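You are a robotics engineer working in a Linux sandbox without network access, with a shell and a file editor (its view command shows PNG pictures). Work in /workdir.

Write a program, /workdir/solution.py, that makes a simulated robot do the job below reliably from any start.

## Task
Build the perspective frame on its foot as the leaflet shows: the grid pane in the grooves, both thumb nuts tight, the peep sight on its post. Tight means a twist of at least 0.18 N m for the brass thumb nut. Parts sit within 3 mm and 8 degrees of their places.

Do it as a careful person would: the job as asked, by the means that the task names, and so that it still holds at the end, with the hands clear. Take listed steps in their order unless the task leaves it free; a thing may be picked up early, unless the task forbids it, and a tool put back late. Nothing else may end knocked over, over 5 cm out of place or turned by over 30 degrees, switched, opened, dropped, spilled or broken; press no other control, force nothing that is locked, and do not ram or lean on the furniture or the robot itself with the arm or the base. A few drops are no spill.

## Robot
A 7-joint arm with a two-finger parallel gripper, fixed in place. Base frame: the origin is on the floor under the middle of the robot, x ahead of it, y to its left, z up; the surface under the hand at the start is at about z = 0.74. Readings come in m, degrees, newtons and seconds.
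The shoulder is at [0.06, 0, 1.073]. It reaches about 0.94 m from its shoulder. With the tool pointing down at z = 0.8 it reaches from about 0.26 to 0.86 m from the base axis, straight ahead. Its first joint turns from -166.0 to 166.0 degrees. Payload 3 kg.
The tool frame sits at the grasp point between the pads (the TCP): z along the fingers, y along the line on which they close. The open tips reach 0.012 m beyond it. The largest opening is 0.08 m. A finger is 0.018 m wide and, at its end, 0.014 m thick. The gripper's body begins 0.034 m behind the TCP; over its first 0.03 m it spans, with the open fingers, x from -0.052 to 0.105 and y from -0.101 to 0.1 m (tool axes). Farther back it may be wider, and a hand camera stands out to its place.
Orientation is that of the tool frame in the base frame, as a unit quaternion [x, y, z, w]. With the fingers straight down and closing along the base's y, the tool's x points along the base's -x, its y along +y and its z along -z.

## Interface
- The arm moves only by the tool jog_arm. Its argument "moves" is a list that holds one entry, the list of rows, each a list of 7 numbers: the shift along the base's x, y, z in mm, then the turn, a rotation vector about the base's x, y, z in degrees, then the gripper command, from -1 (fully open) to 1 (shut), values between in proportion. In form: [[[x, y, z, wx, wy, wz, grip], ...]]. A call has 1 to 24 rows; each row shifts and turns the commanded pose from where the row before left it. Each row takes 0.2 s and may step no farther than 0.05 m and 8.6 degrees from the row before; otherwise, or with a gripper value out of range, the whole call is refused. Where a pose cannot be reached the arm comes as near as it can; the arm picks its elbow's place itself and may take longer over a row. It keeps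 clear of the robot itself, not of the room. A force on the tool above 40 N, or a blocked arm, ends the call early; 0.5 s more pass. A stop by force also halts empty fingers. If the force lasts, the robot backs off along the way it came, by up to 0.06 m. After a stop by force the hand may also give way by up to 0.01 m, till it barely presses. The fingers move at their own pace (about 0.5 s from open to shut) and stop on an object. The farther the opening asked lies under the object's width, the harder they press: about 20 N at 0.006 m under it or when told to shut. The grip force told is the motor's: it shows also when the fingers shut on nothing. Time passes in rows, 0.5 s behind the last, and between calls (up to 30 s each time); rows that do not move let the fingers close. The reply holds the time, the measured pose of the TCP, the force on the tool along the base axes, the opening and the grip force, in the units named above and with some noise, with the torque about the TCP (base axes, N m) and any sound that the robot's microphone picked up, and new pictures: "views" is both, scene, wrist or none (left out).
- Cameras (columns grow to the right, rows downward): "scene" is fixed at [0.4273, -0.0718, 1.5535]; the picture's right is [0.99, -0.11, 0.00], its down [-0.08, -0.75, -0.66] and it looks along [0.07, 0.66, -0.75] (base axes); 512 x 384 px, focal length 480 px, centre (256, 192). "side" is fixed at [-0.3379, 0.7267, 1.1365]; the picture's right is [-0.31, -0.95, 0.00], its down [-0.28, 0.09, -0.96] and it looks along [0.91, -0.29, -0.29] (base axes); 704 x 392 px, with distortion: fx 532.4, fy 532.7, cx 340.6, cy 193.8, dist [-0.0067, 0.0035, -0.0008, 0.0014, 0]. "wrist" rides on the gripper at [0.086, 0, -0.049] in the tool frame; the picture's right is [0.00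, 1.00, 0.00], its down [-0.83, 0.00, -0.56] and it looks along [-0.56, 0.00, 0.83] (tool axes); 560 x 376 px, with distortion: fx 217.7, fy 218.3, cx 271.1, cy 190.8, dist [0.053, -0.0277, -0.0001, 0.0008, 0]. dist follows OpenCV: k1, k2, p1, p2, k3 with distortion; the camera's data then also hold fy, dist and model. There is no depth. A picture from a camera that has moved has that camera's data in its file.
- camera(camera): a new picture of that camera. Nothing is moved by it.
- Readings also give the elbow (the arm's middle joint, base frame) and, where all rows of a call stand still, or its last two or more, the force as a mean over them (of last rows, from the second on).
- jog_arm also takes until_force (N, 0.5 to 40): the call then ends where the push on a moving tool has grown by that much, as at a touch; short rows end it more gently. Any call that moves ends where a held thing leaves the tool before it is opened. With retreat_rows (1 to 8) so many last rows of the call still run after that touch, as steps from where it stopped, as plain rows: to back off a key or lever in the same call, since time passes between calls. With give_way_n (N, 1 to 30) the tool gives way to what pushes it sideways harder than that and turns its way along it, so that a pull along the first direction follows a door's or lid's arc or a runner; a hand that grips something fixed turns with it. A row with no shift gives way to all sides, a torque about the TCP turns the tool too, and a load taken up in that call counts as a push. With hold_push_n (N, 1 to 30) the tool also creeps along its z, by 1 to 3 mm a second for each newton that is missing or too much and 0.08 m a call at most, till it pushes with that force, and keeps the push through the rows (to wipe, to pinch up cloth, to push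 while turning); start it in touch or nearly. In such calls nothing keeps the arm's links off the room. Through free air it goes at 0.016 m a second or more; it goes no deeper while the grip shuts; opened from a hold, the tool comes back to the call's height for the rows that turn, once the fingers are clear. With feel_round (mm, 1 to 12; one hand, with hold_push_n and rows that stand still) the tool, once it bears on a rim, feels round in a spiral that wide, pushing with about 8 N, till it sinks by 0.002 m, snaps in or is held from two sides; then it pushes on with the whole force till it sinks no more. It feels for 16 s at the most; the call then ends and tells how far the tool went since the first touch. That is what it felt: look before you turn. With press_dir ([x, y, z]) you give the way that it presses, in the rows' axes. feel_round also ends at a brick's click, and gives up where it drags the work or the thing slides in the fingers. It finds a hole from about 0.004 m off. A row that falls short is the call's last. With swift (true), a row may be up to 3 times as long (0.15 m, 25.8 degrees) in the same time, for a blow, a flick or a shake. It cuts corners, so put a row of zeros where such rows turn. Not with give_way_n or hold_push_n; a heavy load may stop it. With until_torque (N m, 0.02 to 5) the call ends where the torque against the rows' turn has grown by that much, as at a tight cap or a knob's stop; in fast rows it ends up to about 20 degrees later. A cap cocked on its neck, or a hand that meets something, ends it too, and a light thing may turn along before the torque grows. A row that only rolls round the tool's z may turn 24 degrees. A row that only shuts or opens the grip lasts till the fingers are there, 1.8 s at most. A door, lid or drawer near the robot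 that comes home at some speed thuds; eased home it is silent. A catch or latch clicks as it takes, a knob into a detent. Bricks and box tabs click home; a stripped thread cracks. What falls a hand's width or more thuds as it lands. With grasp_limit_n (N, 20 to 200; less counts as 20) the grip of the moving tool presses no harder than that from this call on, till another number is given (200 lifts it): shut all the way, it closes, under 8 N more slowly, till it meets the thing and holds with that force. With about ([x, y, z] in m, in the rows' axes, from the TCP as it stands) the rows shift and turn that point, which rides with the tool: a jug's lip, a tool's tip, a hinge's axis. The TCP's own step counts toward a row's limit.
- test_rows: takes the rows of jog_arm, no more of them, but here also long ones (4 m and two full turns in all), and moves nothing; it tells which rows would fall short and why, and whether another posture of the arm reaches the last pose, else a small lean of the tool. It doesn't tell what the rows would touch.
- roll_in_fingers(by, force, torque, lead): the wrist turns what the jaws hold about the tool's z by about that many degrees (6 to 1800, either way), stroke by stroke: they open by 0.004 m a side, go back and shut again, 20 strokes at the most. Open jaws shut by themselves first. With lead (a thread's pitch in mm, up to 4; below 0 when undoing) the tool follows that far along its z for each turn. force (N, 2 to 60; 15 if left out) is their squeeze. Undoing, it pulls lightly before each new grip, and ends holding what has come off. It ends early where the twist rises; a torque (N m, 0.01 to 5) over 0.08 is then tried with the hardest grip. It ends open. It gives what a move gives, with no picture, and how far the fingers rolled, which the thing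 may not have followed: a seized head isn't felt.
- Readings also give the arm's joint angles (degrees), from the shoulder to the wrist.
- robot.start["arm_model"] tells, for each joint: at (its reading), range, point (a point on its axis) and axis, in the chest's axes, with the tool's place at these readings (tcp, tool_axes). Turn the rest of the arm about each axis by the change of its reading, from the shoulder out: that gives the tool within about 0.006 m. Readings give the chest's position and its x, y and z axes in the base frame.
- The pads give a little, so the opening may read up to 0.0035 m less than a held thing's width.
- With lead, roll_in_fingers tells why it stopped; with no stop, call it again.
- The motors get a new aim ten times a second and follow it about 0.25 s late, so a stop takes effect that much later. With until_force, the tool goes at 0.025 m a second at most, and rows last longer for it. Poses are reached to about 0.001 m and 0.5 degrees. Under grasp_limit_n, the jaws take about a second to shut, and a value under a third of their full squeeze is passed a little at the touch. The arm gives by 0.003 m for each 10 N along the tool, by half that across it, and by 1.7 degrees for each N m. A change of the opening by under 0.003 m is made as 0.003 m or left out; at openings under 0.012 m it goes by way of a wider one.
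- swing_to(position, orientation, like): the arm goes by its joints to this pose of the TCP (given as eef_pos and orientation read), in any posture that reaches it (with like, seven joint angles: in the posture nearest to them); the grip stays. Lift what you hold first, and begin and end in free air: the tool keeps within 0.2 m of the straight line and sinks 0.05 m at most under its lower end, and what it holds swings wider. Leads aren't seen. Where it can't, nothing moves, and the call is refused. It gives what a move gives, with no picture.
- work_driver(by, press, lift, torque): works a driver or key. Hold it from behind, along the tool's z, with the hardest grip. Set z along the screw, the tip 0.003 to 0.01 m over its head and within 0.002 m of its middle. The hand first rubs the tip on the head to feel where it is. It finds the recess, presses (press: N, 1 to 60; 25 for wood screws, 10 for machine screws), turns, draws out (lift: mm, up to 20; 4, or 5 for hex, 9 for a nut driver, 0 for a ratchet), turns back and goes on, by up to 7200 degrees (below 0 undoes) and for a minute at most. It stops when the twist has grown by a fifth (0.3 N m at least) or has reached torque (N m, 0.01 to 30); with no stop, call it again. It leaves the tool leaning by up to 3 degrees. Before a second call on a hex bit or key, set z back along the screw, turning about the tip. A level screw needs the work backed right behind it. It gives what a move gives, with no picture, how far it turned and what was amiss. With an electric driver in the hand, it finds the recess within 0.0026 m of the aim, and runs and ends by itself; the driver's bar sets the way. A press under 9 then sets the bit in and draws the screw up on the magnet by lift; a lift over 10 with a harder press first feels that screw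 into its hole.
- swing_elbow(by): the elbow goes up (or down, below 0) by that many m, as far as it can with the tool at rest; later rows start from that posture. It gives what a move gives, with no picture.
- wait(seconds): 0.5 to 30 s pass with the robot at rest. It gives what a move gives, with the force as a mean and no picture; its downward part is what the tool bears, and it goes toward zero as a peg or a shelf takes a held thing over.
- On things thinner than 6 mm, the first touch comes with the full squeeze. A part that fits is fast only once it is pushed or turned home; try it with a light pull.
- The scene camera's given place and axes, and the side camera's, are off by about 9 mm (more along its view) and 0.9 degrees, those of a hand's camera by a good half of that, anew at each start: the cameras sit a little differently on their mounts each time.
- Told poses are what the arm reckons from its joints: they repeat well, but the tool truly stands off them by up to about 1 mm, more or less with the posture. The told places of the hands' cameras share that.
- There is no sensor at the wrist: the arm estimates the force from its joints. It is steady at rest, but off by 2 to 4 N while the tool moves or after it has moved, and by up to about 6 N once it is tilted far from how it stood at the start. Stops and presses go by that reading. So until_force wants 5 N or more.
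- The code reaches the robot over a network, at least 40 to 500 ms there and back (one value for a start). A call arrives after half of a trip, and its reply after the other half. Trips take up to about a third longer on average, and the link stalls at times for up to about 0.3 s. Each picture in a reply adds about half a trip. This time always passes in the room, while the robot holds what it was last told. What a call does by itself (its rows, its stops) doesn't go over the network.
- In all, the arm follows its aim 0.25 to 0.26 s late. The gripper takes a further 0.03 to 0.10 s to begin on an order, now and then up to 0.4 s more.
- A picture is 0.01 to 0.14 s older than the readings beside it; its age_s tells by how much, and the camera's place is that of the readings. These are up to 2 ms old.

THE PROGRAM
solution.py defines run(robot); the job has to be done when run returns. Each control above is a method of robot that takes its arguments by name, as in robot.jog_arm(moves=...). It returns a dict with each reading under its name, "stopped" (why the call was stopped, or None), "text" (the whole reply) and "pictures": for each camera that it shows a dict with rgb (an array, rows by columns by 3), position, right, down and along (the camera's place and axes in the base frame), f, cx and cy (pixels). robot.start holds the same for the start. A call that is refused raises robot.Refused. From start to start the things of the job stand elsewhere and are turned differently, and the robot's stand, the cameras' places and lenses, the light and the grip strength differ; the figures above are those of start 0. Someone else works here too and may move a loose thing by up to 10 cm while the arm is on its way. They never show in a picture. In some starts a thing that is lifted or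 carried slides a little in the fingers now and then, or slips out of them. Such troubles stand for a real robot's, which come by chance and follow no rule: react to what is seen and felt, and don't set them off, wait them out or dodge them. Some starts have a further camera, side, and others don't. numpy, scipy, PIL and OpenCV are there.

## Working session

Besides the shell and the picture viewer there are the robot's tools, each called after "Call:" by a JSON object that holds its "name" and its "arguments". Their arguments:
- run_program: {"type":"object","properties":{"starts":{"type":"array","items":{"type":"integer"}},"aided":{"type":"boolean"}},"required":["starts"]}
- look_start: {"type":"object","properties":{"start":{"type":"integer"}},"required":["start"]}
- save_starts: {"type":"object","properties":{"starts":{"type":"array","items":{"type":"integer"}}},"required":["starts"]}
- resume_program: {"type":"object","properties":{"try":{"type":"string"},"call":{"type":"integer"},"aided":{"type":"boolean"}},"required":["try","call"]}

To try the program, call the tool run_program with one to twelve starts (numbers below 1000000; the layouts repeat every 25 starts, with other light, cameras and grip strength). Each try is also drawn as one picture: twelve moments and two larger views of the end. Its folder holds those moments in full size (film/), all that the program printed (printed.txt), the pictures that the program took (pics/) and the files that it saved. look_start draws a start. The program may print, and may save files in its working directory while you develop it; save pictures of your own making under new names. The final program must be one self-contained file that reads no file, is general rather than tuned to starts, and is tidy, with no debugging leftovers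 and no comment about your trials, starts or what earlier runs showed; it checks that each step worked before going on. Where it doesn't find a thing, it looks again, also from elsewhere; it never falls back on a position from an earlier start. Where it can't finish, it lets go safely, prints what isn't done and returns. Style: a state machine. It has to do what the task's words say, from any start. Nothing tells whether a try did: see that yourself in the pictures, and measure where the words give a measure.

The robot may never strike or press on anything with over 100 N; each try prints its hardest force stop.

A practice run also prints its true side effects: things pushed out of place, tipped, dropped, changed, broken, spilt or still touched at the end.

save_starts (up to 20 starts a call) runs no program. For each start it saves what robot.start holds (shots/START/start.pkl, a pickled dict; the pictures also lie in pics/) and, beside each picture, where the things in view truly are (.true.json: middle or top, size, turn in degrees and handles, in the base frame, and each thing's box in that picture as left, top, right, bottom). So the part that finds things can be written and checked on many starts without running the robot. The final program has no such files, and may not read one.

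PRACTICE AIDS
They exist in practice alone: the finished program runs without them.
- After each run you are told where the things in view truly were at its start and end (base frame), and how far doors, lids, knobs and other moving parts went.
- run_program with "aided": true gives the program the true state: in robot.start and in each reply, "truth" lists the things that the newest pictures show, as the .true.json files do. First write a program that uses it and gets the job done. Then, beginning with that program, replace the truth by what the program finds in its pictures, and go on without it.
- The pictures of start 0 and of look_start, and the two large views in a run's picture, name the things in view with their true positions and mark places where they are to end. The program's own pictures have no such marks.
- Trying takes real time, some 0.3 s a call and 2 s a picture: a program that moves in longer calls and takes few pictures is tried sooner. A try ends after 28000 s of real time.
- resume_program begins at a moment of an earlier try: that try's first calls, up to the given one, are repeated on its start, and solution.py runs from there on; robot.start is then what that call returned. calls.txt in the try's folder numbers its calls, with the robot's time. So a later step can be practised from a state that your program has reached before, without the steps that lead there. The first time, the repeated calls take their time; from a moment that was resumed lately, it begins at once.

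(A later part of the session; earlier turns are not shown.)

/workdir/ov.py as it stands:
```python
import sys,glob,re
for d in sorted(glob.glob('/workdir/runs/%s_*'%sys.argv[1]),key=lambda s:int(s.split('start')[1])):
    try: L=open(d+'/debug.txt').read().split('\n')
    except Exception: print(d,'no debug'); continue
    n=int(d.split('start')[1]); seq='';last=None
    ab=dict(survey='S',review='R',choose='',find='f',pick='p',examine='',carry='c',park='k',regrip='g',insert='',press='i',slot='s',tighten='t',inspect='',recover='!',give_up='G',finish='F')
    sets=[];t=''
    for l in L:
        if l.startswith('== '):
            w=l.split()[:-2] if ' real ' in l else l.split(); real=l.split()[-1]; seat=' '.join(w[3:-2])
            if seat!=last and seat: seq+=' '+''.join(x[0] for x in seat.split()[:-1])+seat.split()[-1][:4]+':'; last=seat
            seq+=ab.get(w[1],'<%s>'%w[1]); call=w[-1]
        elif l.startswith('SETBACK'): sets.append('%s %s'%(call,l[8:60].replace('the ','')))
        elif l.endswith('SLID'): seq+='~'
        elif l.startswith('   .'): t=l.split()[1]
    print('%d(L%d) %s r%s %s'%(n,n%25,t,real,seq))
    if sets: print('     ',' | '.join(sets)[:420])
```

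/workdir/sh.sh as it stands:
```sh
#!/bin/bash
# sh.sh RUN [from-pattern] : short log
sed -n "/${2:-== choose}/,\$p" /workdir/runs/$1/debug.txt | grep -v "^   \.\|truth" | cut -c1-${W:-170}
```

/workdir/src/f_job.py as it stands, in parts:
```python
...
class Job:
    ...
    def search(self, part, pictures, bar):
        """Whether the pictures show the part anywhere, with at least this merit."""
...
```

Call:
{"name": "run_program", "arguments": {"starts": [300,301,302,303,304,305,306,307,308,309,310,314], "aided": true}}

```text
start 300: the program ran to its end; ended at 1029 s after 317 calls; force stops 1, the hardest at 40 N; side effects: none; picture: runs/033_start300/film.png
truly, at the start (base frame, m): lipped sill middle [0.378, 0.675, 0.761], turned 45.0 degrees; head rail middle [0.332, 0.721, 0.758], turned 45.0 degrees; grooved stile middle [0.249, 0.734, 0.807], turned -45.0 degrees; grooved stile middle [0.32, 0.804, 0.807], turned -45.0 degrees; grid pane middle [0.732, 0.449, 0.81], turned -45.0 degrees; sight post middle [0.64, 0.414, 0.791], turned -45.0 degrees; peep sight middle [0.418, 0.343, 0.746], turned 133.0 degrees; brass thumb nut middle [0.668, 0.352, 0.759], turned 158.0 degrees; brass thumb nut middle [0.656, 0.281, 0.759], turned 149.0 degrees
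truly, at the end (base frame, m): lipped sill middle [0.541, 0.597, 0.785], turned -45.0 degrees; head rail middle [0.541, 0.598, 0.904], turned -45.0 degrees; grooved stile middle [0.479, 0.659, 0.843], turned -45.0 degrees; grooved stile middle [0.603, 0.535, 0.843], turned 137.0 degrees; grid pane middle [0.54, 0.597, 0.842], turned 135.0 degrees; sight post middle [0.451, 0.507, 0.797], turned -45.0 degrees; peep sight middle [0.376, 0.56, 0.782], turned 74.0 degrees; brass thumb nut middle [0.605, 0.534, 0.917], turned 141.0 degrees; brass thumb nut middle [0.477, 0.661, 0.917], turned 148.0 degrees; frame foot middle [0.499, 0.555, 0.835], turned -45.0 degrees; frame parts board middle [0.499, 0.555, 0.757], turned -45.0 degrees; perspective frame leaflet middle [0.691, 0.748, 0.873], turned -45.0 degrees
Stopped because there is no free way for the hand. Not done: the peep sight.

start 301: the program ran to its end; ended at 798 s after 221 calls; force stops 0; side effects: none; picture: runs/033_start301/film.png
truly, at the start (base frame, m): lipped sill middle [0.378, 0.691, 0.761], turned -148.0 degrees; head rail middle [0.162, 0.715, 0.746], turned -135.0 degrees; grooved stile middle [0.249, 0.734, 0.807], turned -45.0 degrees; grooved stile middle [0.32, 0.804, 0.807], turned -45.0 degrees; grid pane middle [0.732, 0.449, 0.81], turned -45.0 degrees; sight post middle [0.64, 0.414, 0.791], turned -45.0 degrees; peep sight middle [0.747, 0.333, 0.774], turned -68.0 degrees; brass thumb nut middle [0.595, 0.323, 0.759], turned 22.0 degrees; brass thumb nut middle [0.664, 0.227, 0.753], turned -24.0 degrees
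truly, at the end (base frame, m): lipped sill middle [0.541, 0.597, 0.785], turned 135.0 degrees; head rail middle [0.541, 0.597, 0.904], turned 135.0 degrees; grooved stile middle [0.479, 0.659, 0.843], turned -45.0 degrees; grooved stile middle [0.603, 0.535, 0.843], turned 135.0 degrees; grid pane middle [0.542, 0.597, 0.842], turned 135.0 degrees; sight post middle [0.451, 0.507, 0.797], turned -45.0 degrees; peep sight middle [0.451, 0.507, 0.844], turned -45.0 degrees; brass thumb nut middle [0.605, 0.534, 0.917], turned 1.0 degrees; brass thumb nut middle [0.477, 0.661, 0.917], turned 18.0 degrees; frame foot middle [0.499, 0.555, 0.835], turned -45.0 degrees; frame parts board middle [0.499, 0.555, 0.757], turned -45.0 degrees; perspective frame leaflet middle [0.675, 0.76, 0.873], turned -45.0 degrees
The frame is built.

start 302: the program ran to its end; ended at 1228 s after 420 calls; force stops 0; side effects: none; picture: runs/033_start302/film.png
truly, at the start (base frame, m): lipped sill middle [0.378, 0.675, 0.761], turned 45.0 degrees; head rail middle [0.262, 0.556, 0.754], turned 141.0 degrees; grooved stile middle [0.249, 0.734, 0.807], turned -45.0 degrees; grooved stile middle [0.32, 0.804, 0.807], turned -45.0 degrees; grid pane middle [0.732, 0.449, 0.81], turned -45.0 degrees; sight post middle [0.64, 0.414, 0.791], turned -45.0 degrees; peep sight middle [0.549, 0.243, 0.746], turned -67.0 degrees; brass thumb nut middle [0.537, 0.341, 0.759], turned -127.0 degrees; brass thumb nut middle [0.721, 0.4, 0.759], turned -120.0 degrees
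truly, at the end (base frame, m): lipped sill middle [0.541, 0.598, 0.785], turned -45.0 degrees; head rail middle [0.542, 0.598, 0.904], turned 135.0 degrees; grooved stile middle [0.48, 0.66, 0.843], turned -46.0 degrees; grooved stile middle [0.603, 0.536, 0.843], turned 135.0 degrees; grid pane middle [0.542, 0.598, 0.842], turned 135.0 degrees; sight post middle [0.451, 0.508, 0.797], turned -45.0 degrees; peep sight middle [0.451, 0.508, 0.844], turned 135.0 degrees; brass thumb nut middle [0.478, 0.662, 0.917], turned -127.0 degrees; brass thumb nut middle [0.605, 0.534, 0.917], turned -136.0 degrees; frame foot middle [0.499, 0.556, 0.835], turned -45.0 degrees; frame parts board middle [0.499, 0.555, 0.757], turned -45.0 degrees; perspective frame leaflet middle [0.719, 0.72, 0.873], turned -46.0 degrees
The frame is built.

start 303: the program ran to its end; ended at 869 s after 261 calls; force stops 0; side effects: none; picture: runs/033_start303/film.png
truly, at the start (base frame, m): lipped sill middle [0.449, 0.605, 0.761], turned 45.0 degrees; head rail middle [0.403, 0.651, 0.758], turned 45.0 degrees; grooved stile middle [0.32, 0.663, 0.807], turned -45.0 degrees; grooved stile middle [0.391, 0.734, 0.807], turned -45.0 degrees; grid pane middle [0.803, 0.378, 0.81], turned -45.0 degrees; sight post middle [0.711, 0.343, 0.791], turned -45.0 degrees; peep sight middle [0.551, 0.303, 0.774], turned -32.0 degrees; brass thumb nut middle [0.746, 0.167, 0.75], turned -168.0 degrees; brass thumb nut middle [0.635, 0.305, 0.759], turned -47.0 degrees; frame foot middle [0.569, 0.484, 0.835], turned -45.0 degrees; frame parts board middle [0.569, 0.484, 0.757], turned -45.0 degrees
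truly, at the end (base frame, m): lipped sill middle [0.612, 0.526, 0.785], turned -45.0 degrees; head rail middle [0.612, 0.527, 0.904], turned -45.0 degrees; grooved stile middle [0.55, 0.589, 0.843], turned -43.0 degrees; grooved stile middle [0.674, 0.465, 0.843], turned 135.0 degrees; grid pane middle [0.612, 0.527, 0.842], turned -45.0 degrees; sight post middle [0.521, 0.436, 0.797], turned -45.0 degrees; peep sight middle [0.522, 0.436, 0.844], turned -45.0 degrees; brass thumb nut middle [0.548, 0.59, 0.917], turned -156.0 degrees; brass thumb nut middle [0.676, 0.463, 0.917], turned -69.0 degrees; frame foot middle [0.57, 0.484, 0.835], turned -45.0 degrees; frame parts board middle [0.569, 0.484, 0.757], turned -45.0 degrees; perspective frame leaflet middle [0.77, 0.67, 0.873], turned -45.0 degrees
The frame is built.

start 304: the program ran to its end; ended at 1391 s after 385 calls; force stops 0; side effects: none; picture: runs/033_start304/film.png
truly, at the start (base frame, m): lipped sill middle [0.407, 0.66, 0.761], turned -129.0 degrees; head rail middle [0.379, 0.716, 0.758], turned 45.0 degrees; grooved stile middle [0.32, 0.734, 0.807], turned -45.0 degrees; grooved stile middle [0.391, 0.804, 0.807], turned -45.0 degrees; grid pane middle [0.803, 0.449, 0.81], turned -45.0 degrees; sight post middle [0.711, 0.414, 0.791], turned -45.0 degrees; peep sight middle [0.779, 0.296, 0.774], turned -92.0 degrees; brass thumb nut middle [0.73, 0.268, 0.759], turned -43.0 degrees; brass thumb nut middle [0.5, 0.409, 0.759], turned -152.0 degrees; frame foot middle [0.569, 0.555, 0.835], turned -45.0 degrees; frame parts board middle [0.569, 0.555, 0.757], turned -45.0 degrees
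truly, at the end (base frame, m): lipped sill middle [0.61, 0.598, 0.785], turned -45.0 degrees; head rail middle [0.611, 0.597, 0.904], turned 135.0 degrees; grooved stile middle [0.549, 0.66, 0.843], turned -45.0 degrees; grooved stile middle [0.676, 0.532, 0.843], turned -44.0 degrees; grid pane middle [0.61, 0.598, 0.842], turned -46.0 degrees; sight post middle [0.71, 0.413, 0.791], turned -45.0 degrees; peep sight middle [0.778, 0.296, 0.774], turned -92.0 degrees; brass thumb nut middle [0.547, 0.661, 0.917], turned -35.0 degrees; brass thumb nut middle [0.674, 0.534, 0.917], turned 169.0 degrees; frame foot middle [0.568, 0.555, 0.835], turned -45.0 degrees; frame parts board middle [0.569, 0.555, 0.757], turned -45.0 degrees; perspective frame leaflet middle [0.756, 0.742, 0.873], turned -45.0 degrees
Stopped because the grid pane does not go into its grooves. Not done: the left thumb nut, the post, the peep sight.

start 305: the program ran to its end; ended at 1135 s after 257 calls; force stops 0; side effects: none; picture: runs/033_start305/film.png
truly, at the start (base frame, m): lipped sill middle [0.378, 0.675, 0.761], turned 45.0 degrees; head rail middle [0.253, 0.562, 0.749], turned 135.0 degrees; grooved stile middle [0.249, 0.734, 0.807], turned -45.0 degrees; grooved stile middle [0.32, 0.804, 0.807], turned -45.0 degrees; grid pane middle [0.732, 0.449, 0.81], turned -45.0 degrees; sight post middle [0.64, 0.414, 0.791], turned -45.0 degrees; peep sight middle [0.605, 0.288, 0.774], turned -112.0 degrees; brass thumb nut middle [0.483, 0.368, 0.759], turned 37.0 degrees; brass thumb nut middle [0.667, 0.231, 0.753], turned -77.0 degrees; frame foot middle [0.499, 0.555, 0.835], turned -45.0 degrees; frame parts board middle [0.499, 0.555,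 0.757], turned -45.0 degrees
truly, at the end (base frame, m): lipped sill middle [0.54, 0.597, 0.785], turned -45.0 degrees; head rail middle [0.54, 0.597, 0.904], turned 135.0 degrees; grooved stile middle [0.478, 0.659, 0.843], turned -45.0 degrees; grooved stile middle [0.602, 0.535, 0.843], turned 136.0 degrees; grid pane middle [0.54, 0.597, 0.842], turned -45.0 degrees; sight post middle [0.639, 0.414, 0.791], turned -45.0 degrees; peep sight middle [0.604, 0.288, 0.774], turned -112.0 degrees; brass thumb nut middle [0.604, 0.534, 0.917], turned 3.0 degrees; brass thumb nut middle [0.476, 0.661, 0.917], turned -114.0 degrees; frame foot middle [0.498, 0.555, 0.835], turned -45.0 degrees; perspective frame leaflet middle [0.686, 0.742, 0.873], turned -45.0 degrees; frame parts board middle [0.498, 0.555, 0.757], turned -45.0 degrees
Stopped because it took too many steps. Not done: the left thumb nut, the post, the peep sight.

start 306: the program ran to its end; ended at 860 s after 215 calls; force stops 0; side effects: none; picture: runs/033_start306/film.png
truly, at the start (base frame, m): lipped sill middle [0.449, 0.605, 0.761], turned 45.0 degrees; head rail middle [0.403, 0.651, 0.758], turned 45.0 degrees; grooved stile middle [0.32, 0.663, 0.807], turned -45.0 degrees; grooved stile middle [0.391, 0.734, 0.807], turned -45.0 degrees; grid pane middle [0.803, 0.378, 0.81], turned -45.0 degrees; sight post middle [0.711, 0.343, 0.791], turned -45.0 degrees; peep sight middle [0.738, 0.192, 0.774], turned -85.0 degrees; brass thumb nut middle [0.763, 0.235, 0.759], turned -175.0 degrees; brass thumb nut middle [0.55, 0.318, 0.759], turned -22.0 degrees
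truly, at the end (base frame, m): lipped sill middle [0.612, 0.527, 0.785], turned -45.0 degrees; head rail middle [0.612, 0.527, 0.904], turned -45.0 degrees; grooved stile middle [0.55, 0.589, 0.843], turned -45.0 degrees; grooved stile middle [0.674, 0.466, 0.843], turned 135.0 degrees; grid pane middle [0.612, 0.527, 0.842], turned -45.0 degrees; sight post middle [0.522, 0.437, 0.797], turned -45.0 degrees; peep sight middle [0.522, 0.437, 0.844], turned -45.0 degrees; brass thumb nut middle [0.548, 0.591, 0.917], turned -177.0 degrees; brass thumb nut middle [0.675, 0.463, 0.917], turned -41.0 degrees; frame foot middle [0.569, 0.485, 0.835], turned -45.0 degrees; frame parts board middle [0.569, 0.484, 0.757], turned -45.0 degrees; perspective frame leaflet middle [0.749, 0.684, 0.873], turned -45.0 degrees
The frame is built.

start 307: the program ran to its end; ended at 922 s after 277 calls; force stops 0; side effects: none; picture: runs/033_start307/film.png
truly, at the start (base frame, m): lipped sill middle [0.343, 0.711, 0.761], turned 45.0 degrees; head rail middle [0.31, 0.785, 0.758], turned 57.0 degrees; grooved stile middle [0.214, 0.769, 0.807], turned -45.0 degrees; grooved stile middle [0.285, 0.84, 0.807], turned -45.0 degrees; grid pane middle [0.696, 0.484, 0.81], turned -45.0 degrees; sight post middle [0.605, 0.449, 0.791], turned -45.0 degrees; peep sight middle [0.544, 0.323, 0.774], turned -84.0 degrees; brass thumb nut middle [0.611, 0.287, 0.759], turned -66.0 degrees; brass thumb nut middle [0.475, 0.338, 0.753], turned -50.0 degrees; frame foot middle [0.463, 0.59, 0.835], turned -45.0 degrees; frame parts board middle [0.463, 0.59, 0.757], turned -45.0 degrees
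truly, at the end (base frame, m): lipped sill middle [0.505, 0.633, 0.785], turned -45.0 degrees; head rail middle [0.504, 0.633, 0.904], turned 135.0 degrees; grooved stile middle [0.443, 0.695, 0.843], turned -44.0 degrees; grooved stile middle [0.567, 0.571, 0.843], turned 135.0 degrees; grid pane middle [0.505, 0.633, 0.842], turned 135.0 degrees; sight post middle [0.414, 0.542, 0.797], turned -45.0 degrees; peep sight middle [0.414, 0.543, 0.844], turned -45.0 degrees; brass thumb nut middle [0.441, 0.697, 0.917], turned -54.0 degrees; brass thumb nut middle [0.568, 0.569, 0.917], turned 16.0 degrees; frame foot middle [0.462, 0.59, 0.835], turned -45.0 degrees; frame parts board middle [0.463, 0.59, 0.757], turned -45.0 degrees; perspective frame leaflet middle [0.654, 0.789, 0.873], turned -45.0 degrees
The frame is built.

start 308: the program ran to its end; ended at 1069 s after 312 calls; force stops 0; side effects: none; picture: runs/033_start308/film.png
truly, at the start (base frame, m): lipped sill middle [0.449, 0.605, 0.761], turned 45.0 degrees; head rail middle [0.508, 0.77, 0.758], turned 43.0 degrees; grooved stile middle [0.32, 0.663, 0.807], turned -45.0 degrees; grooved stile middle [0.391, 0.734, 0.807], turned -45.0 degrees; grid pane middle [0.803, 0.378, 0.81], turned -45.0 degrees; sight post middle [0.711, 0.343, 0.791], turned -45.0 degrees; peep sight middle [0.618, 0.293, 0.774], turned 45.0 degrees; brass thumb nut middle [0.512, 0.344, 0.759], turned -41.0 degrees; brass thumb nut middle [0.629, 0.217, 0.759], turned 80.0 degrees
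truly, at the end (base frame, m): lipped sill middle [0.611, 0.526, 0.785], turned -45.0 degrees; head rail middle [0.612, 0.526, 0.904], turned -45.0 degrees; grooved stile middle [0.55, 0.588, 0.843], turned -45.0 degrees; grooved stile middle [0.673, 0.464, 0.843], turned 134.0 degrees; grid pane middle [0.612, 0.526, 0.842], turned -45.0 degrees; sight post middle [0.521, 0.436, 0.797], turned -45.0 degrees; peep sight middle [0.521, 0.436, 0.844], turned 135.0 degrees; brass thumb nut middle [0.675, 0.462, 0.917], turned -61.0 degrees; brass thumb nut middle [0.548, 0.59, 0.917], turned 74.0 degrees; frame foot middle [0.569, 0.484, 0.835], turned -45.0 degrees; frame parts board middle [0.569, 0.484, 0.757], turned -45.0 degrees; perspective frame leaflet middle [0.756, 0.672, 0.873], turned -45.0 degrees
The frame is built.

start 309: the program ran to its end; ended at 967 s after 278 calls; force stops 0; side effects: none; picture: runs/033_start309/film.png
truly, at the start (base frame, m): lipped sill middle [0.343, 0.711, 0.761], turned 45.0 degrees; head rail middle [0.337, 0.816, 0.758], turned -136.0 degrees; grooved stile middle [0.214, 0.769, 0.807], turned -45.0 degrees; grooved stile middle [0.285, 0.84, 0.807], turned -45.0 degrees; grid pane middle [0.696, 0.484, 0.81], turned -45.0 degrees; sight post middle [0.605, 0.449, 0.791], turned -45.0 degrees; peep sight middle [0.548, 0.305, 0.774], turned -54.0 degrees; brass thumb nut middle [0.414, 0.407, 0.752], turned 124.0 degrees; brass thumb nut middle [0.652, 0.426, 0.759], turned 91.0 degrees
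truly, at the end (base frame, m): lipped sill middle [0.505, 0.634, 0.785], turned -45.0 degrees; head rail middle [0.505, 0.634, 0.904], turned -45.0 degrees; grooved stile middle [0.443, 0.696, 0.843], turned -43.0 degrees; grooved stile middle [0.567, 0.572, 0.843], turned 134.0 degrees; grid pane middle [0.505, 0.634, 0.842], turned 135.0 degrees; sight post middle [0.415, 0.543, 0.797], turned -45.0 degrees; peep sight middle [0.414, 0.543, 0.844], turned -45.0 degrees; brass thumb nut middle [0.441, 0.697, 0.917], turned 115.0 degrees; brass thumb nut middle [0.568, 0.57, 0.917], turned 72.0 degrees; frame foot middle [0.462, 0.591, 0.835], turned -45.0 degrees; frame parts board middle [0.463, 0.591, 0.757], turned -45.0 degrees; perspective frame leaflet middle [0.663, 0.77, 0.873], turned -46.0 degrees
The frame is built.

start 310: the program ran to its end; ended at 1053 s after 269 calls; force stops 0; side effects: none; picture: runs/033_start310/film.png
truly, at the start (base frame, m): lipped sill middle [0.52, 0.534, 0.761], turned 45.0 degrees; head rail middle [0.474, 0.58, 0.758], turned 45.0 degrees; grooved stile middle [0.391, 0.592, 0.807], turned -45.0 degrees; grooved stile middle [0.461, 0.663, 0.807], turned -45.0 degrees; grid pane middle [0.873, 0.308, 0.81], turned -45.0 degrees; sight post middle [0.781, 0.272, 0.791], turned -45.0 degrees; peep sight middle [0.668, 0.194, 0.774], turned -63.0 degrees; brass thumb nut middle [0.836, 0.113, 0.749], turned 66.0 degrees; brass thumb nut middle [0.732, 0.218, 0.759], turned 56.0 degrees; frame foot middle [0.64, 0.414, 0.835], turned -45.0 degrees; frame parts board middle [0.64, 0.414, 0.757], turned -45.0 degrees
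truly, at the end (base frame, m): lipped sill middle [0.682, 0.456, 0.785], turned -45.0 degrees; head rail middle [0.682, 0.456, 0.904], turned -45.0 degrees; grooved stile middle [0.62, 0.518, 0.843], turned -45.0 degrees; grooved stile middle [0.745, 0.394, 0.843], turned 135.0 degrees; grid pane middle [0.683, 0.456, 0.842], turned -45.0 degrees; sight post middle [0.592, 0.366, 0.797], turned -45.0 degrees; peep sight middle [0.592, 0.366, 0.844], turned -45.0 degrees; brass thumb nut middle [0.618, 0.519, 0.917], turned -162.0 degrees; brass thumb nut middle [0.746, 0.393, 0.917], turned 30.0 degrees; frame foot middle [0.64, 0.413, 0.835], turned -45.0 degrees; frame parts board middle [0.64, 0.414, 0.757], turned -45.0 degrees; perspective frame leaflet middle [0.827, 0.601, 0.873], turned -45.0 degrees
The frame is built.

start 314: the program ran to its end; ended at 1345 s after 353 calls; force stops 0; side effects: none; picture: runs/033_start314/film.png
truly, at the start (base frame, m): lipped sill middle [0.414, 0.711, 0.761], turned 45.0 degrees; head rail middle [0.254, 0.657, 0.758], turned 57.0 degrees; grooved stile middle [0.285, 0.769, 0.807], turned -45.0 degrees; grooved stile middle [0.355, 0.84, 0.807], turned -45.0 degrees; grid pane middle [0.767, 0.484, 0.81], turned -45.0 degrees; sight post middle [0.675, 0.449, 0.791], turned -45.0 degrees; peep sight middle [0.747, 0.383, 0.774], turned 56.0 degrees; brass thumb nut middle [0.692, 0.276, 0.759], turned -157.0 degrees; brass thumb nut middle [0.612, 0.346, 0.759], turned 80.0 degrees; frame foot middle [0.534, 0.59, 0.835], turned -45.0 degrees
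truly, at the end (base frame, m): lipped sill middle [0.576, 0.633, 0.785], turned 135.0 degrees; head rail middle [0.576, 0.633, 0.904], turned -45.0 degrees; grooved stile middle [0.514, 0.695, 0.843], turned -47.0 degrees; grooved stile middle [0.638, 0.571, 0.843], turned 136.0 degrees; grid pane middle [0.576, 0.632, 0.842], turned 135.0 degrees; sight post middle [0.675, 0.449, 0.791], turned -45.0 degrees; peep sight middle [0.747, 0.382, 0.774], turned 56.0 degrees; brass thumb nut middle [0.512, 0.697, 0.917], turned -38.0 degrees; brass thumb nut middle [0.639, 0.569, 0.917], turned 73.0 degrees; frame foot middle [0.533, 0.59, 0.835], turned -45.0 degrees; frame parts board middle [0.534, 0.59, 0.757], turned -45.0 degrees; perspective frame leaflet middle [0.735, 0.773, 0.873], turned -45.0 degrees
Stopped because the left thumb nut does not get tight. Not done: the left thumb nut, the post, the peep sight.
```

```bash
cd /workdir; python ov.py 033; grep -l LATE runs/033*/debug.txt
```

```text
300(L0) t1028 r1657 S sill:pci rstil:pci lstil:pci gpane:pcs hrail:pci rtnut:pc~ct ltnut:pc~ct post:pci psigh:pc!c!R post: psigh:fpckfpc!c!c!c!kfpc!c
      210 hand was stopped: stopped in row 5: force on | 215 peep sight slipped out of fingers  | 279 there is no free way for hand  | 280 there is no free way for hand  | 281 there is no free way for hand  | 282 there is no free way for hand  | 306 there is no free way for hand  | 307 there is no free way for hand 
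301(L1) t798 r1404 S sill:pci rstil:pci lstil:pci gpane:pcs hrail:pci rtnut:pct ltnut:pct post:pci psigh:pci
302(L2) t1228 r1821 S sill:p!Rfpci rstil:pci lstil:pci gpane:pcs hrail:pci rtnut:p!Rfpc!Rfpckfpck!Rfpckfpct ltnut:pct post:pci psigh:pci
      19 sill slipped out of fingers  | 170 hand was stopped: stopped in row 1: force on | 212 thumb nut slipped out of fingers  | 272 thumb nut slipped out of fingers 
303(L3) t869 r1509 S sill:pci rstil:pci lstil:p!Rfpci gpane:pcs hrail:pci rtnut:pct ltnut:pct post:pci psigh:pci
      75 stile slipped out of fingers 
304(L4) t1391 r1876 S sill:pfp!Rfpci rstil:pck!Rfp~ckfp!Rfpci lstil:pci gpane:pcs!gcs hrail:pc~ci rtnut:pct ltnut:pct
      33 sill slipped out of fingers  | 107 stile slipped out of fingers  | 167 stile slipped out of fingers  | 257 grid pane does not go into its grooves 
305(L5) t1135 r1815 S sill:pci rstil:pci lstil:pci gpane:pcs hrail:pckfpci rtnut:pct ltnut:p~ctfpt
306(L6) t860 r1457 S sill:pci rstil:pci lstil:pci gpane:pcs hrail:pci rtnut:pct ltnut:pct post:pci psigh:pci
307(L7) t922 r1569 S sill:pci rstil:pckfpci lstil:pci gpane:pcs hrail:pci rtnut:pckfpct ltnut:pct post:pci psigh:pci
308(L8) t1068 r1761 S sill:p!Rfpci rstil:pc!Rfpci!f lstil:pci gpane:pcs hrail:pci rtnut:pct ltnut:pct post:pci psigh:pci
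      19 sill slipped out of fingers  | 90 stile slipped out of fingers  | 130 right stile does not go in 
309(L9) t967 r1587 S sill:pci rstil:pckfpci lstil:pci gpane:pcs hrail:pci rtnut:pct ltnut:p~ckfpct post:pci psigh:pci
310(L10) t1052 r1754 S sill:pci rstil:pci lstil:pci gpane:pcs hrail:pci rtnut:pct ltnut:pckfpct post:pci psigh:pci
314(L14) t1345 r1608 S sill:pci rstil:pckfpci lstil:pci gpane:pcs hrail:pci rtnut:pct ltnut:pfp!Rfpct!Rfpckfpct
      201 thumb nut slipped out of fingers  | 248 left thumb nut does not get tight 
runs/033_start304/debug.txt
runs/033_start305/debug.txt
runs/033_start314/debug.txt
```

```bash
cd /workdir && W=190 ./sh.sh 033_start300 "== pick the peep" | head -90; grep -n "^   \.\(20[5-9]\|21[0-6]\) " runs/033_start300/debug.txt | cut -c1-200
```

```text
== pick the peep sight call 201 real 1427
  picking 32.1 (93.5,-198.6,20.1) z[ 0.02  0.73 -0.69] x88 grasp [ 0.   11.96 11.13] 0.02 0.038 
  refit 0.77 0.60 [-0.01 0.08 0.00 | -0.01 0.02 0.00] [-0.03 0.13 0.77 | 0.00 -0.05 0.01]
  opening 19.5
== examine the peep sight call 210 real 1446
== carry the peep sight call 210 real 1446
  seating 0 0.035 (0.2,-80.5,94.5) z[ 0.    0.79 -0.61] x-90
  REFUSED it found no way there; nothing moved
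SETBACK the hand was stopped: stopped in row 5: the force on the tool passed its limit at 40 N (the readings are from after the stop); the commanded pose is now the measured one 
== recover the peep sight call 214 real 1462
== examine the peep sight call 215 real 1464
== carry the peep sight call 215 real 1464
  seating 0 0.035 (0.2,-80.5,94.5) z[ 0.    0.79 -0.61] x-90
  REFUSED it found no way there; nothing moved
SETBACK the peep sight slipped out of the fingers 
== recover the peep sight call 219 real 1478
== review the peep sight call 220 real 1479
  guess post ('0.86 0.86', '(-0.0,-67.9,57.6) z[ 0. -0.  1.] x1')
  guess peep sight None
  search peep sight ('0.91', '(18.7,-132.1,18.6) z[-0.38  0.91 -0.16] x-157')
== choose the peep sight call 239 real 1521
== choose the post call 239 real 1521
== find the peep sight call 239 real 1521
  guess peep sight ('0.76 0.76', '(18.5,-131.9,18.5) z[-0.38  0.91 -0.15] x-157')
== choose the peep sight call 245 real 1539
== pick the peep sight call 245 real 1539
  picking 31.3 (24.2,-145.5,26.8) z[ 0.   -0.02 -1.  ] x-67 grasp [-0.    5.95  6.22] 0.02 0.038 
  refit 0.70 0.60 [0.05 0.26 0.14 | 0.33 -0.04 -0.34] [-0.01 0.10 0.29 | -0.00 0.52 -0.08]
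  opening 19.5
== examine the peep sight call 252 real 1551
== carry the peep sight call 252 real 1551
== park the peep sight call 252 real 1552
  parking True (-193.0,-17.8,29.6) z[ 0.06  0.1  -0.99] x60 (-200.0,-30.0,18.0) z[-0.49 -0.86 -0.16] x-30
== find the peep sight call 259 real 1570
  guess peep sight ('0.83 0.83', '(-199.8,-29.9,18.7) z[-0.5  -0.85 -0.16] x-30')
== choose the peep sight call 272 real 1588
== pick the peep sight call 272 real 1588
  picking 20.7 (-195.3,-22.2,32.3) z[ 0.36  0.63 -0.69] x60 grasp [ 0.   11.96 11.13] 0.02 0.038 
  refit 0.67 0.36 [0.06 0.06 0.05 | 0.04 -0.09 0.30] [0.42 -0.01 0.08 | -0.00 -0.09 0.01]
  opening 19.5
== examine the peep sight call 279 real 1601
== carry the peep sight call 279 real 1601
  seating 0 0.035 (0.2,-79.8,94.2) z[ 0.    0.79 -0.61] x-90
SETBACK there is no free way for the hand 
== recover the peep sight call 279 real 1601
== examine the peep sight call 280 real 1603
== carry the peep sight call 280 real 1603
  seating 0 0.035 (0.2,-79.8,94.2) z[ 0.    0.79 -0.61] x-90
SETBACK there is no free way for the hand 
== recover the peep sight call 280 real 1604
== examine the peep sight call 281 real 1606
== carry the peep sight call 281 real 1606
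  seating 0 0.035 (0.2,-79.8,94.2) z[ 0.    0.79 -0.61] x-90
SETBACK there is no free way for the hand 
== recover the peep sight call 281 real 1606
== examine the peep sight call 282 real 1608
== carry the peep sight call 282 real 1608
  seating 0 0.035 (0.2,-79.8,94.2) z[ 0.    0.79 -0.61] x-90
SETBACK there is no free way for the hand 
== recover the peep sight call 282 real 1608
== examine the peep sight call 283 real 1611
== park the peep sight call 283 real 1611
  parking True (-187.9,-23.0,33.2) z[ 0.32  0.18 -0.93] x30 (-200.0,-30.0,18.0) z[-0.86 -0.49 -0.16] x-60
== find the peep sight call 288 real 1621
  guess peep sight ('0.31 0.31', '(-199.9,-30.0,18.7) z[-0.85 -0.49 -0.17] x-60')
  search peep sight ('0.87', '(-203.6,-32.1,18.7) z[-0.86 -0.49 -0.16] x-60')
== choose the peep sight call 299 real 1640
== pick the peep sight call 299 real 1640
  picking 20.7 (-195.9,-27.7,32.2) z[ 0.63  0.36 -0.69] x30 grasp [ 0.   11.96 11.13] 0.02 0.038 
  refit 0.71 0.71 [0.17 0.10 0.12 | 0.00 -0.18 0.02] [0.54 0.17 0.56 | -0.00 -0.49 0.08]
  opening 19.5
== examine the peep sight call 306 real 1655
== carry the peep sight call 306 real 1655
  seating 0 0.035 (0.2,-79.7,94.2) z[ 0.    0.79 -0.61] x-90
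SETBACK there is no free way for the hand 
== recover the peep sight call 306 real 1655
== examine the peep sight call 307 real 1657
== carry the peep sight call 307 real 1657
  seating 0 0.035 (0.2,-79.7,94.2) z[ 0.    0.79 -0.61] x-90
SETBACK there is no free way for the hand 
  parking True (-72.9,-73.1,57.9) z[ 0.32  0.18 -0.93] x30 (-85.0,-80.0,42.7) z[-0.86 -0.49 -0.16] x-60
436:   .205 t786 [  93.8 -198.1   65.7] F [ 1.8  1.1 -0.2] T [ 0.18  0.3  -0.15] op 37.4 0 q [ 140  -66 -114  142 -154   43  -84]  
437:   .206 t787 [  93.8 -198.1   65.7] F [ 1.8  1.1 -0.1] T [ 0.18  0.3  -0.15] op 37.4 0 q [ 140  -66 -114  142 -154   43  -84]  
439:   .207 t788 [  93.3 -199.2   46.2] F [2.4 1.8 0.4] T [ 0.13  0.3  -0.2 ] op 37.4 0 q [ 141  -68 -117  141 -157   44  -83]  
440:   .208 t789 [  93.7 -199.5   20.9] F [ 0.8  1.  -0.2] T [ 0.05  0.05 -0.2 ] op 37.4 0 q [ 143  -70 -120  139 -160   44  -82]  
441:   .209 t790 [  93.6 -199.6   20.9] F [ 0.8  1.  -0.2] T [ 0.05  0.04 -0.2 ] op 19.5 35 q [ 143  -70 -120  139 -160   44  -82]  
443:   .210 t793 [  94. -199.   65.] F [ 2.3  1.6 -1.2] T [ 0.22  0.29 -0.26] op 19.5 35 q [ 140  -66 -114  142 -154   43  -84]  
447:   .211 t794 [  93.  -199.4   95.7] F [ 0.1  1.7 -1.2] T [ 0.28  0.12 -0.27] op 19.5 35 q [ 137  -62 -110  144 -149   42  -85]  
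449:   .212 t799 [ 215.3 -129.4  422.2] F [ 3.3  1.7 -0.9] T [ 0.32 -0.12 -0.37] op 19.5 35 q [ 120  -64  -75  143 -155   67  -56]  
450:   .213 t804 [  90.4 -128.1   70.9] F [ 4.3  1.5 -1.2] T [ 0.26  0.26 -0.29] op 19.5 35 q [ 148  -82 -111  137 -158   73    8]  
451:   .214 t806 [  61.8 -133.1   51.6] F [ 1.8  1.8 -0.1] T [ 0.12  0.16 -0.28] op 19.5 35 q [ 151  -81 -112  135 -154   69   22] stopped in row 5: the force on the tool passed its limit at 40 N (the
454:   .215 t808 [  62.1 -133.2   81.4] F [ 0.7  1.6 -0.7] T [ 0.29  0.05 -0.36] op 19.5 35 q [ 149  -79 -108  137 -150   70   21]  
459:   .216 t813 [ 208.7 -146.6  580.3] F [ 3.5  2.4 -1.6] T [ 0.56 -0.11 -0.41] op 19.5 35 q [ 115  -55  -60  139 -157   75   25]  
```

```bash
cd /workdir && W=170 ./sh.sh 033_start304 "== pick the right stile" | sed -n '1,75p'; grep "truth grooved" runs/033_start304/debug.txt | head -20
```

```text
== pick the right stile call 97 real 734
  picking 16.6 (-302.8,45.2,100.1) z[ 0.01  0.5  -0.87] x89 grasp [-0.   -4.5  87.79] 0.023 0.041 
  refit 0.82 0.80 [0.24 -0.23 0.42 | 0.02 0.06 0.40] [0.00 -0.12 -0.06 | 0.00 0.00 -0.11]
  opening 22.7
== examine the right stile call 106 real 754
  hold 0.68 [-0.06 0.19 0.04 | 0.42 0.07 0.04] slid 0.74 [-0.54 0.19 0.41 | 0.69 0.05 -0.02] 
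== carry the right stile call 107 real 757
== park the right stile call 107 real 757
  parking True (73.9,-27.5,124.5) z[-0.43  0.26 -0.87] x150 (70.0,-25.0,91.6) z[-0. -0.  1.] x60
  REFUSED it found no way there; nothing moved
SETBACK the stile slipped out of the fingers 
== recover the right stile call 110 real 767
== review the right stile call 111 real 769
  guess grid pane ('1.17 0.78', '(239.8,90.3,71.4) z[-0.   -0.01  1.  ] x-0')
  guess head rail ('0.77 0.77', '(-247.6,-21.4,18.9) z[-0.01  0.   -1.  ] x90')
  guess stile ('0.87 0.87', '(-303.4,-50.1,66.8) z[ 0. -0.  1.] x-0')
  guess post ('0.74 0.74', '(200.1,-0.1,51.5) z[-0.01 -0.    1.  ] x1')
  guess thumb nut ('0.84 0.84', '(54.0,-152.1,19.8) z[0.   0.01 1.  ] x163')
  guess thumb nut ('0.82 0.82', '(316.7,-89.0,20.3) z[0.01 0.   1.  ] x-37')
  guess peep sight ('0.79 0.79', '(330.6,-35.1,35.2) z[-0. -0.  1.] x132')
  guess stile None
  search stile ('0.80', '(-210.4,64.6,31.6) z[-0.93 -0.33  0.14] x173')
== choose the right stile call 130 real 816
== find the right stile call 130 real 816
  guess stile ('0.67 0.67', '(-210.3,63.9,32.1) z[-0.94 -0.33  0.14] x178')
== choose the right stile call 140 real 838
== pick the right stile call 140 real 838
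  picking 43.3 (-212.3,62.8,40.8) z[ 0.1   0.44 -0.89] x-162 grasp [-8.31  0.   58.44] 0.018000000000000002 0.036 
  refit 0.59 0.73 [-0.21 0.02 0.11 | 0.14 0.11 -0.26] [0.13 -0.67 -0.21 | -0.14 -0.19 0.54]
  opening 17.6
== examine the right stile call 148 real 854
  other 0.63 [-0.33 0.14 -1.30 | 0.26 2.99 0.10]
  hold 0.31 [0.08 0.11 -0.04 | 0.65 0.16 0.01] slid 0.63 [-0.33 0.14 -1.30 | 0.26 2.99 0.10] SLID
== carry the right stile call 149 real 857
== park the right stile call 149 real 857
  parking True (-203.6,-106.1,69.9) z[ 0.46  0.78 -0.43] x60 (-200.0,-100.0,67.0) z[-0. -0.  1.] x60
  REFUSED it found no way there; nothing moved
== find the right stile call 158 real 891
  guess stile ('0.77 0.77', '(-200.4,-100.6,67.5) z[-0. -0.  1.] x60')
== choose the right stile call 167 real 907
== pick the right stile call 167 real 907
  picking 3.2 (-201.1,-100.3,113.4) z[ 0.22 -0.13 -0.97] x-30 grasp [  0.     0.78 100.9 ] 0.023 0.041 
  refit 0.79 0.85 [-0.26 0.08 0.05 | 0.04 0.08 0.15] [-0.09 0.08 0.03 | -0.00 -0.00 0.61]
  opening 22.7
SETBACK the stile slipped out of the fingers 
== recover the right stile call 175 real 921
== review the right stile call 176 real 922
  guess grid pane ('1.15 0.76', '(239.9,90.2,71.4) z[-0.   -0.01  1.  ] x0')
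  guess head rail ('0.86 0.86', '(-247.8,-21.5,18.9) z[-0.01 -0.   -1.  ] x90')
  guess stile ('0.84 0.84', '(-303.1,-50.1,67.1) z[-0. -0.  1.] x-0')
  guess post ('0.74 0.74', '(200.0,0.0,51.3) z[-0.   -0.01  1.  ] x1')
  guess thumb nut ('0.86 0.86', '(53.9,-152.1,19.8) z[0.   0.01 1.  ] x164')
  guess thumb nut ('0.83 0.83', '(316.8,-89.0,19.8) z[0.01 0.   1.  ] x-38')
  guess peep sight ('0.78 0.78', '(330.8,-35.0,34.9) z[0. 0. 1.] x133')
  guess stile None
  search stile ('0.93', '(-201.4,-100.4,67.6) z[-0.  0. -1.] x60')
== choose the right stile call 195 real 968
== find the right stile call 195 real 968
  guess stile ('0.83 0.83', '(-201.7,-100.6,67.7) z[ 0.  0. -1.] x61')
== choose the right stile call 201 real 985
== pick the right stile call 201 real 985
  picking 3.2 (-202.5,-100.3,113.6) z[ 0.23 -0.13 -0.97] x-29 grasp [ 0.   -0.78  9.1 ] 0.023 0.041 
  refit 0.83 0.85 [0.07 0.01 -0.04 | 0.04 -0.09 0.04] [0.03 -0.11 0.00 | 0.00 0.00 -0.05]
  opening 22.7
== examine the right stile call 208 real 998
  hold 0.80 [-0.05 0.29 -0.04 | -0.06 -0.04 0.01] slid 0.82 [-0.37 0.30 0.14 | -0.08 0.01 0.11] 
== carry the right stile call 209 real 1001
  seating 0 0.033 (87.1,58.3,149.6) z[ 0.    0.26 -0.96] x90
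  hold 0.74 [-0.05 0.26 -0.07 | -0.06 -0.01 0.02] slid 0.77 [-0.43 0.25 0.15 | -0.10 0.04 0.13] 
  foot 0.91 179 [0.06 -0.10 0.00 | -0.01 -0.01 0.03]
== insert the right stile call 212 real 1013
  over     [-0.12 0.22 -0.00 | 0.03 0.02 -0.33] h 134.6 (4.6) lean 0.0 t 558 F [-1.5 -0.2  1.5] 
== press the right stile call 213 real 1015
  lowered  [-0.39 -0.27 -0.00 | 0.04 0.03 -0.22] h 0.2 (-129.8) lean 0.0 t 568 F [ 0.2 -1.2  5.5] 
== inspect the right stile call 218 real 1035
      truth grooved stile [-303.1  -50.1   67.5] yaw 0 tilt 0
      truth grooved stile [-302.4   49.7   67.5] yaw 0 tilt 0
      truth grooved stile [-302.4   49.6  117.5] yaw 0 tilt 1
      truth grooved stile [-210.5   63.9   31.5] yaw -180 tilt 98
      truth grooved stile [-211.9   66.7   79.5] yaw 137 tilt 98
      truth grooved stile [-200.5 -100.2   67.4] yaw 60 tilt 180
      truth grooved stile [-201.2 -100.9  112.4] yaw 60 tilt 180
      truth grooved stile [ 87.2  59.1 248.4] yaw 179 tilt 180
      truth grooved stile [ 87.2  59.1 103.4] yaw 179 tilt 180
      truth grooved stile [-303.1  -50.1  117.5] yaw 0 tilt 0
      truth grooved stile [-87.5  59.7 248.4] yaw 0 tilt 0
      truth grooved stile [-87.5  59.7 103.4] yaw 0 tilt 0
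      truth grooved stile [ 91.4  62.  109.4] yaw 25 tilt 180
      truth grooved stile [ 92.1  59.8 103.4] yaw 0 tilt 180
```

```bash
cd /workdir && cat > t32.py <<'EOF'
import glob,re,numpy as np
for f in sorted(glob.glob('runs/02[0-3]_*/debug.txt')+glob.glob('runs/03[03]_*/debug.txt')):
    st='';out={}
    for l in open(f):
        if l.startswith('== '): st=' '.join(l.split(' call')[0].split()[1:]).replace('the ','')
        m=re.search(r' q \[(.*?)\]',l)
        if m:
            q=np.array(m.group(1).split(),float)
            if abs(q[4])>95 or abs(q[2])>70: out.setdefault(st,[0,0]); out[st]=[max(out[st][0],abs(q[2])),max(out[st][1],abs(q[4]))]
        if 'REFUSED' in l: out['REF '+st]=''
        if 'SETBACK the hand was' in l or 'no free way' in l: out['STOP '+st]=''
    if out: print(f[5:17],'; '.join('%s %s'%(k,v and '%d/%d'%tuple(v)) for k,v in out.items())[:260])
EOF
python t32.py
```

```text
020_start202 pick peep sight 47/158; examine peep sight 47/154; REF carry peep sight ; carry peep sight 78/147; insert peep sight 73/149; press peep sight 75/150; inspect peep sight 75/144; finish peep sight 84/133
021_start200 pick peep sight 66/163; find peep sight 53/144; examine peep sight 57/158; REF carry peep sight ; carry peep sight 83/149; insert peep sight 73/150; press peep sight 76/153; inspect peep sight 76/145; finish peep sight 85/132
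021_start201 REF carry grid pane 
021_start205 STOP pick sill 
021_start207 pick right thumb nut 0/100
021_start209 REF park right stile ; pick left thumb nut 49/149; find left thumb nut 52/145
021_start211 REF carry grid pane 
021_start212 pick peep sight 2/147; examine peep sight 0/144; carry peep sight 69/147; insert peep sight 65/146; press peep sight 68/148; inspect peep sight 68/142; find peep sight 79/133
023_start217 REF carry right stile 
023_start218 REF carry grid pane 
023_start220 REF carry grid pane 
023_start221 pick peep sight 50/138; carry peep sight 58/134
023_start222 pick peep sight 79/161; carry peep sight 77/146; insert peep sight 67/147; press peep sight 70/149; inspect peep sight 70/143; finish peep sight 78/131
030_start204 REF park right stile ; STOP carry grid pane ; REF give_up grid pane 
030_start214 REF park right stile ; STOP carry grid pane ; REF give_up grid pane 
033_start300 REF carry grid pane ; pick peep sight 120/160; carry peep sight 112/158; REF carry peep sight ; STOP carry peep sight ; recover peep sight 108/150
033_start301 REF carry grid pane 
033_start302 STOP pick right thumb nut ; pick right thumb nut 1/125; examine right thumb nut 1/123; REF park right thumb nut ; park right thumb nut 8/130; recover right thumb nut 9/128; pick peep sight 52/159; REF carry peep sight ; carry peep sight 78/148; insert peep sig
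033_start304 REF park right stile ; park right stile 3/100; find right stile 2/97; REF carry grid pane 
033_start305 park head rail 50/143
033_start307 REF carry grid pane 
033_start309 pick left thumb nut 64/155; examine left thumb nut 56/150; park left thumb nut 59/146
033_start310 REF carry right stile 
033_start314 REF park right stile ; REF carry grid pane 
```

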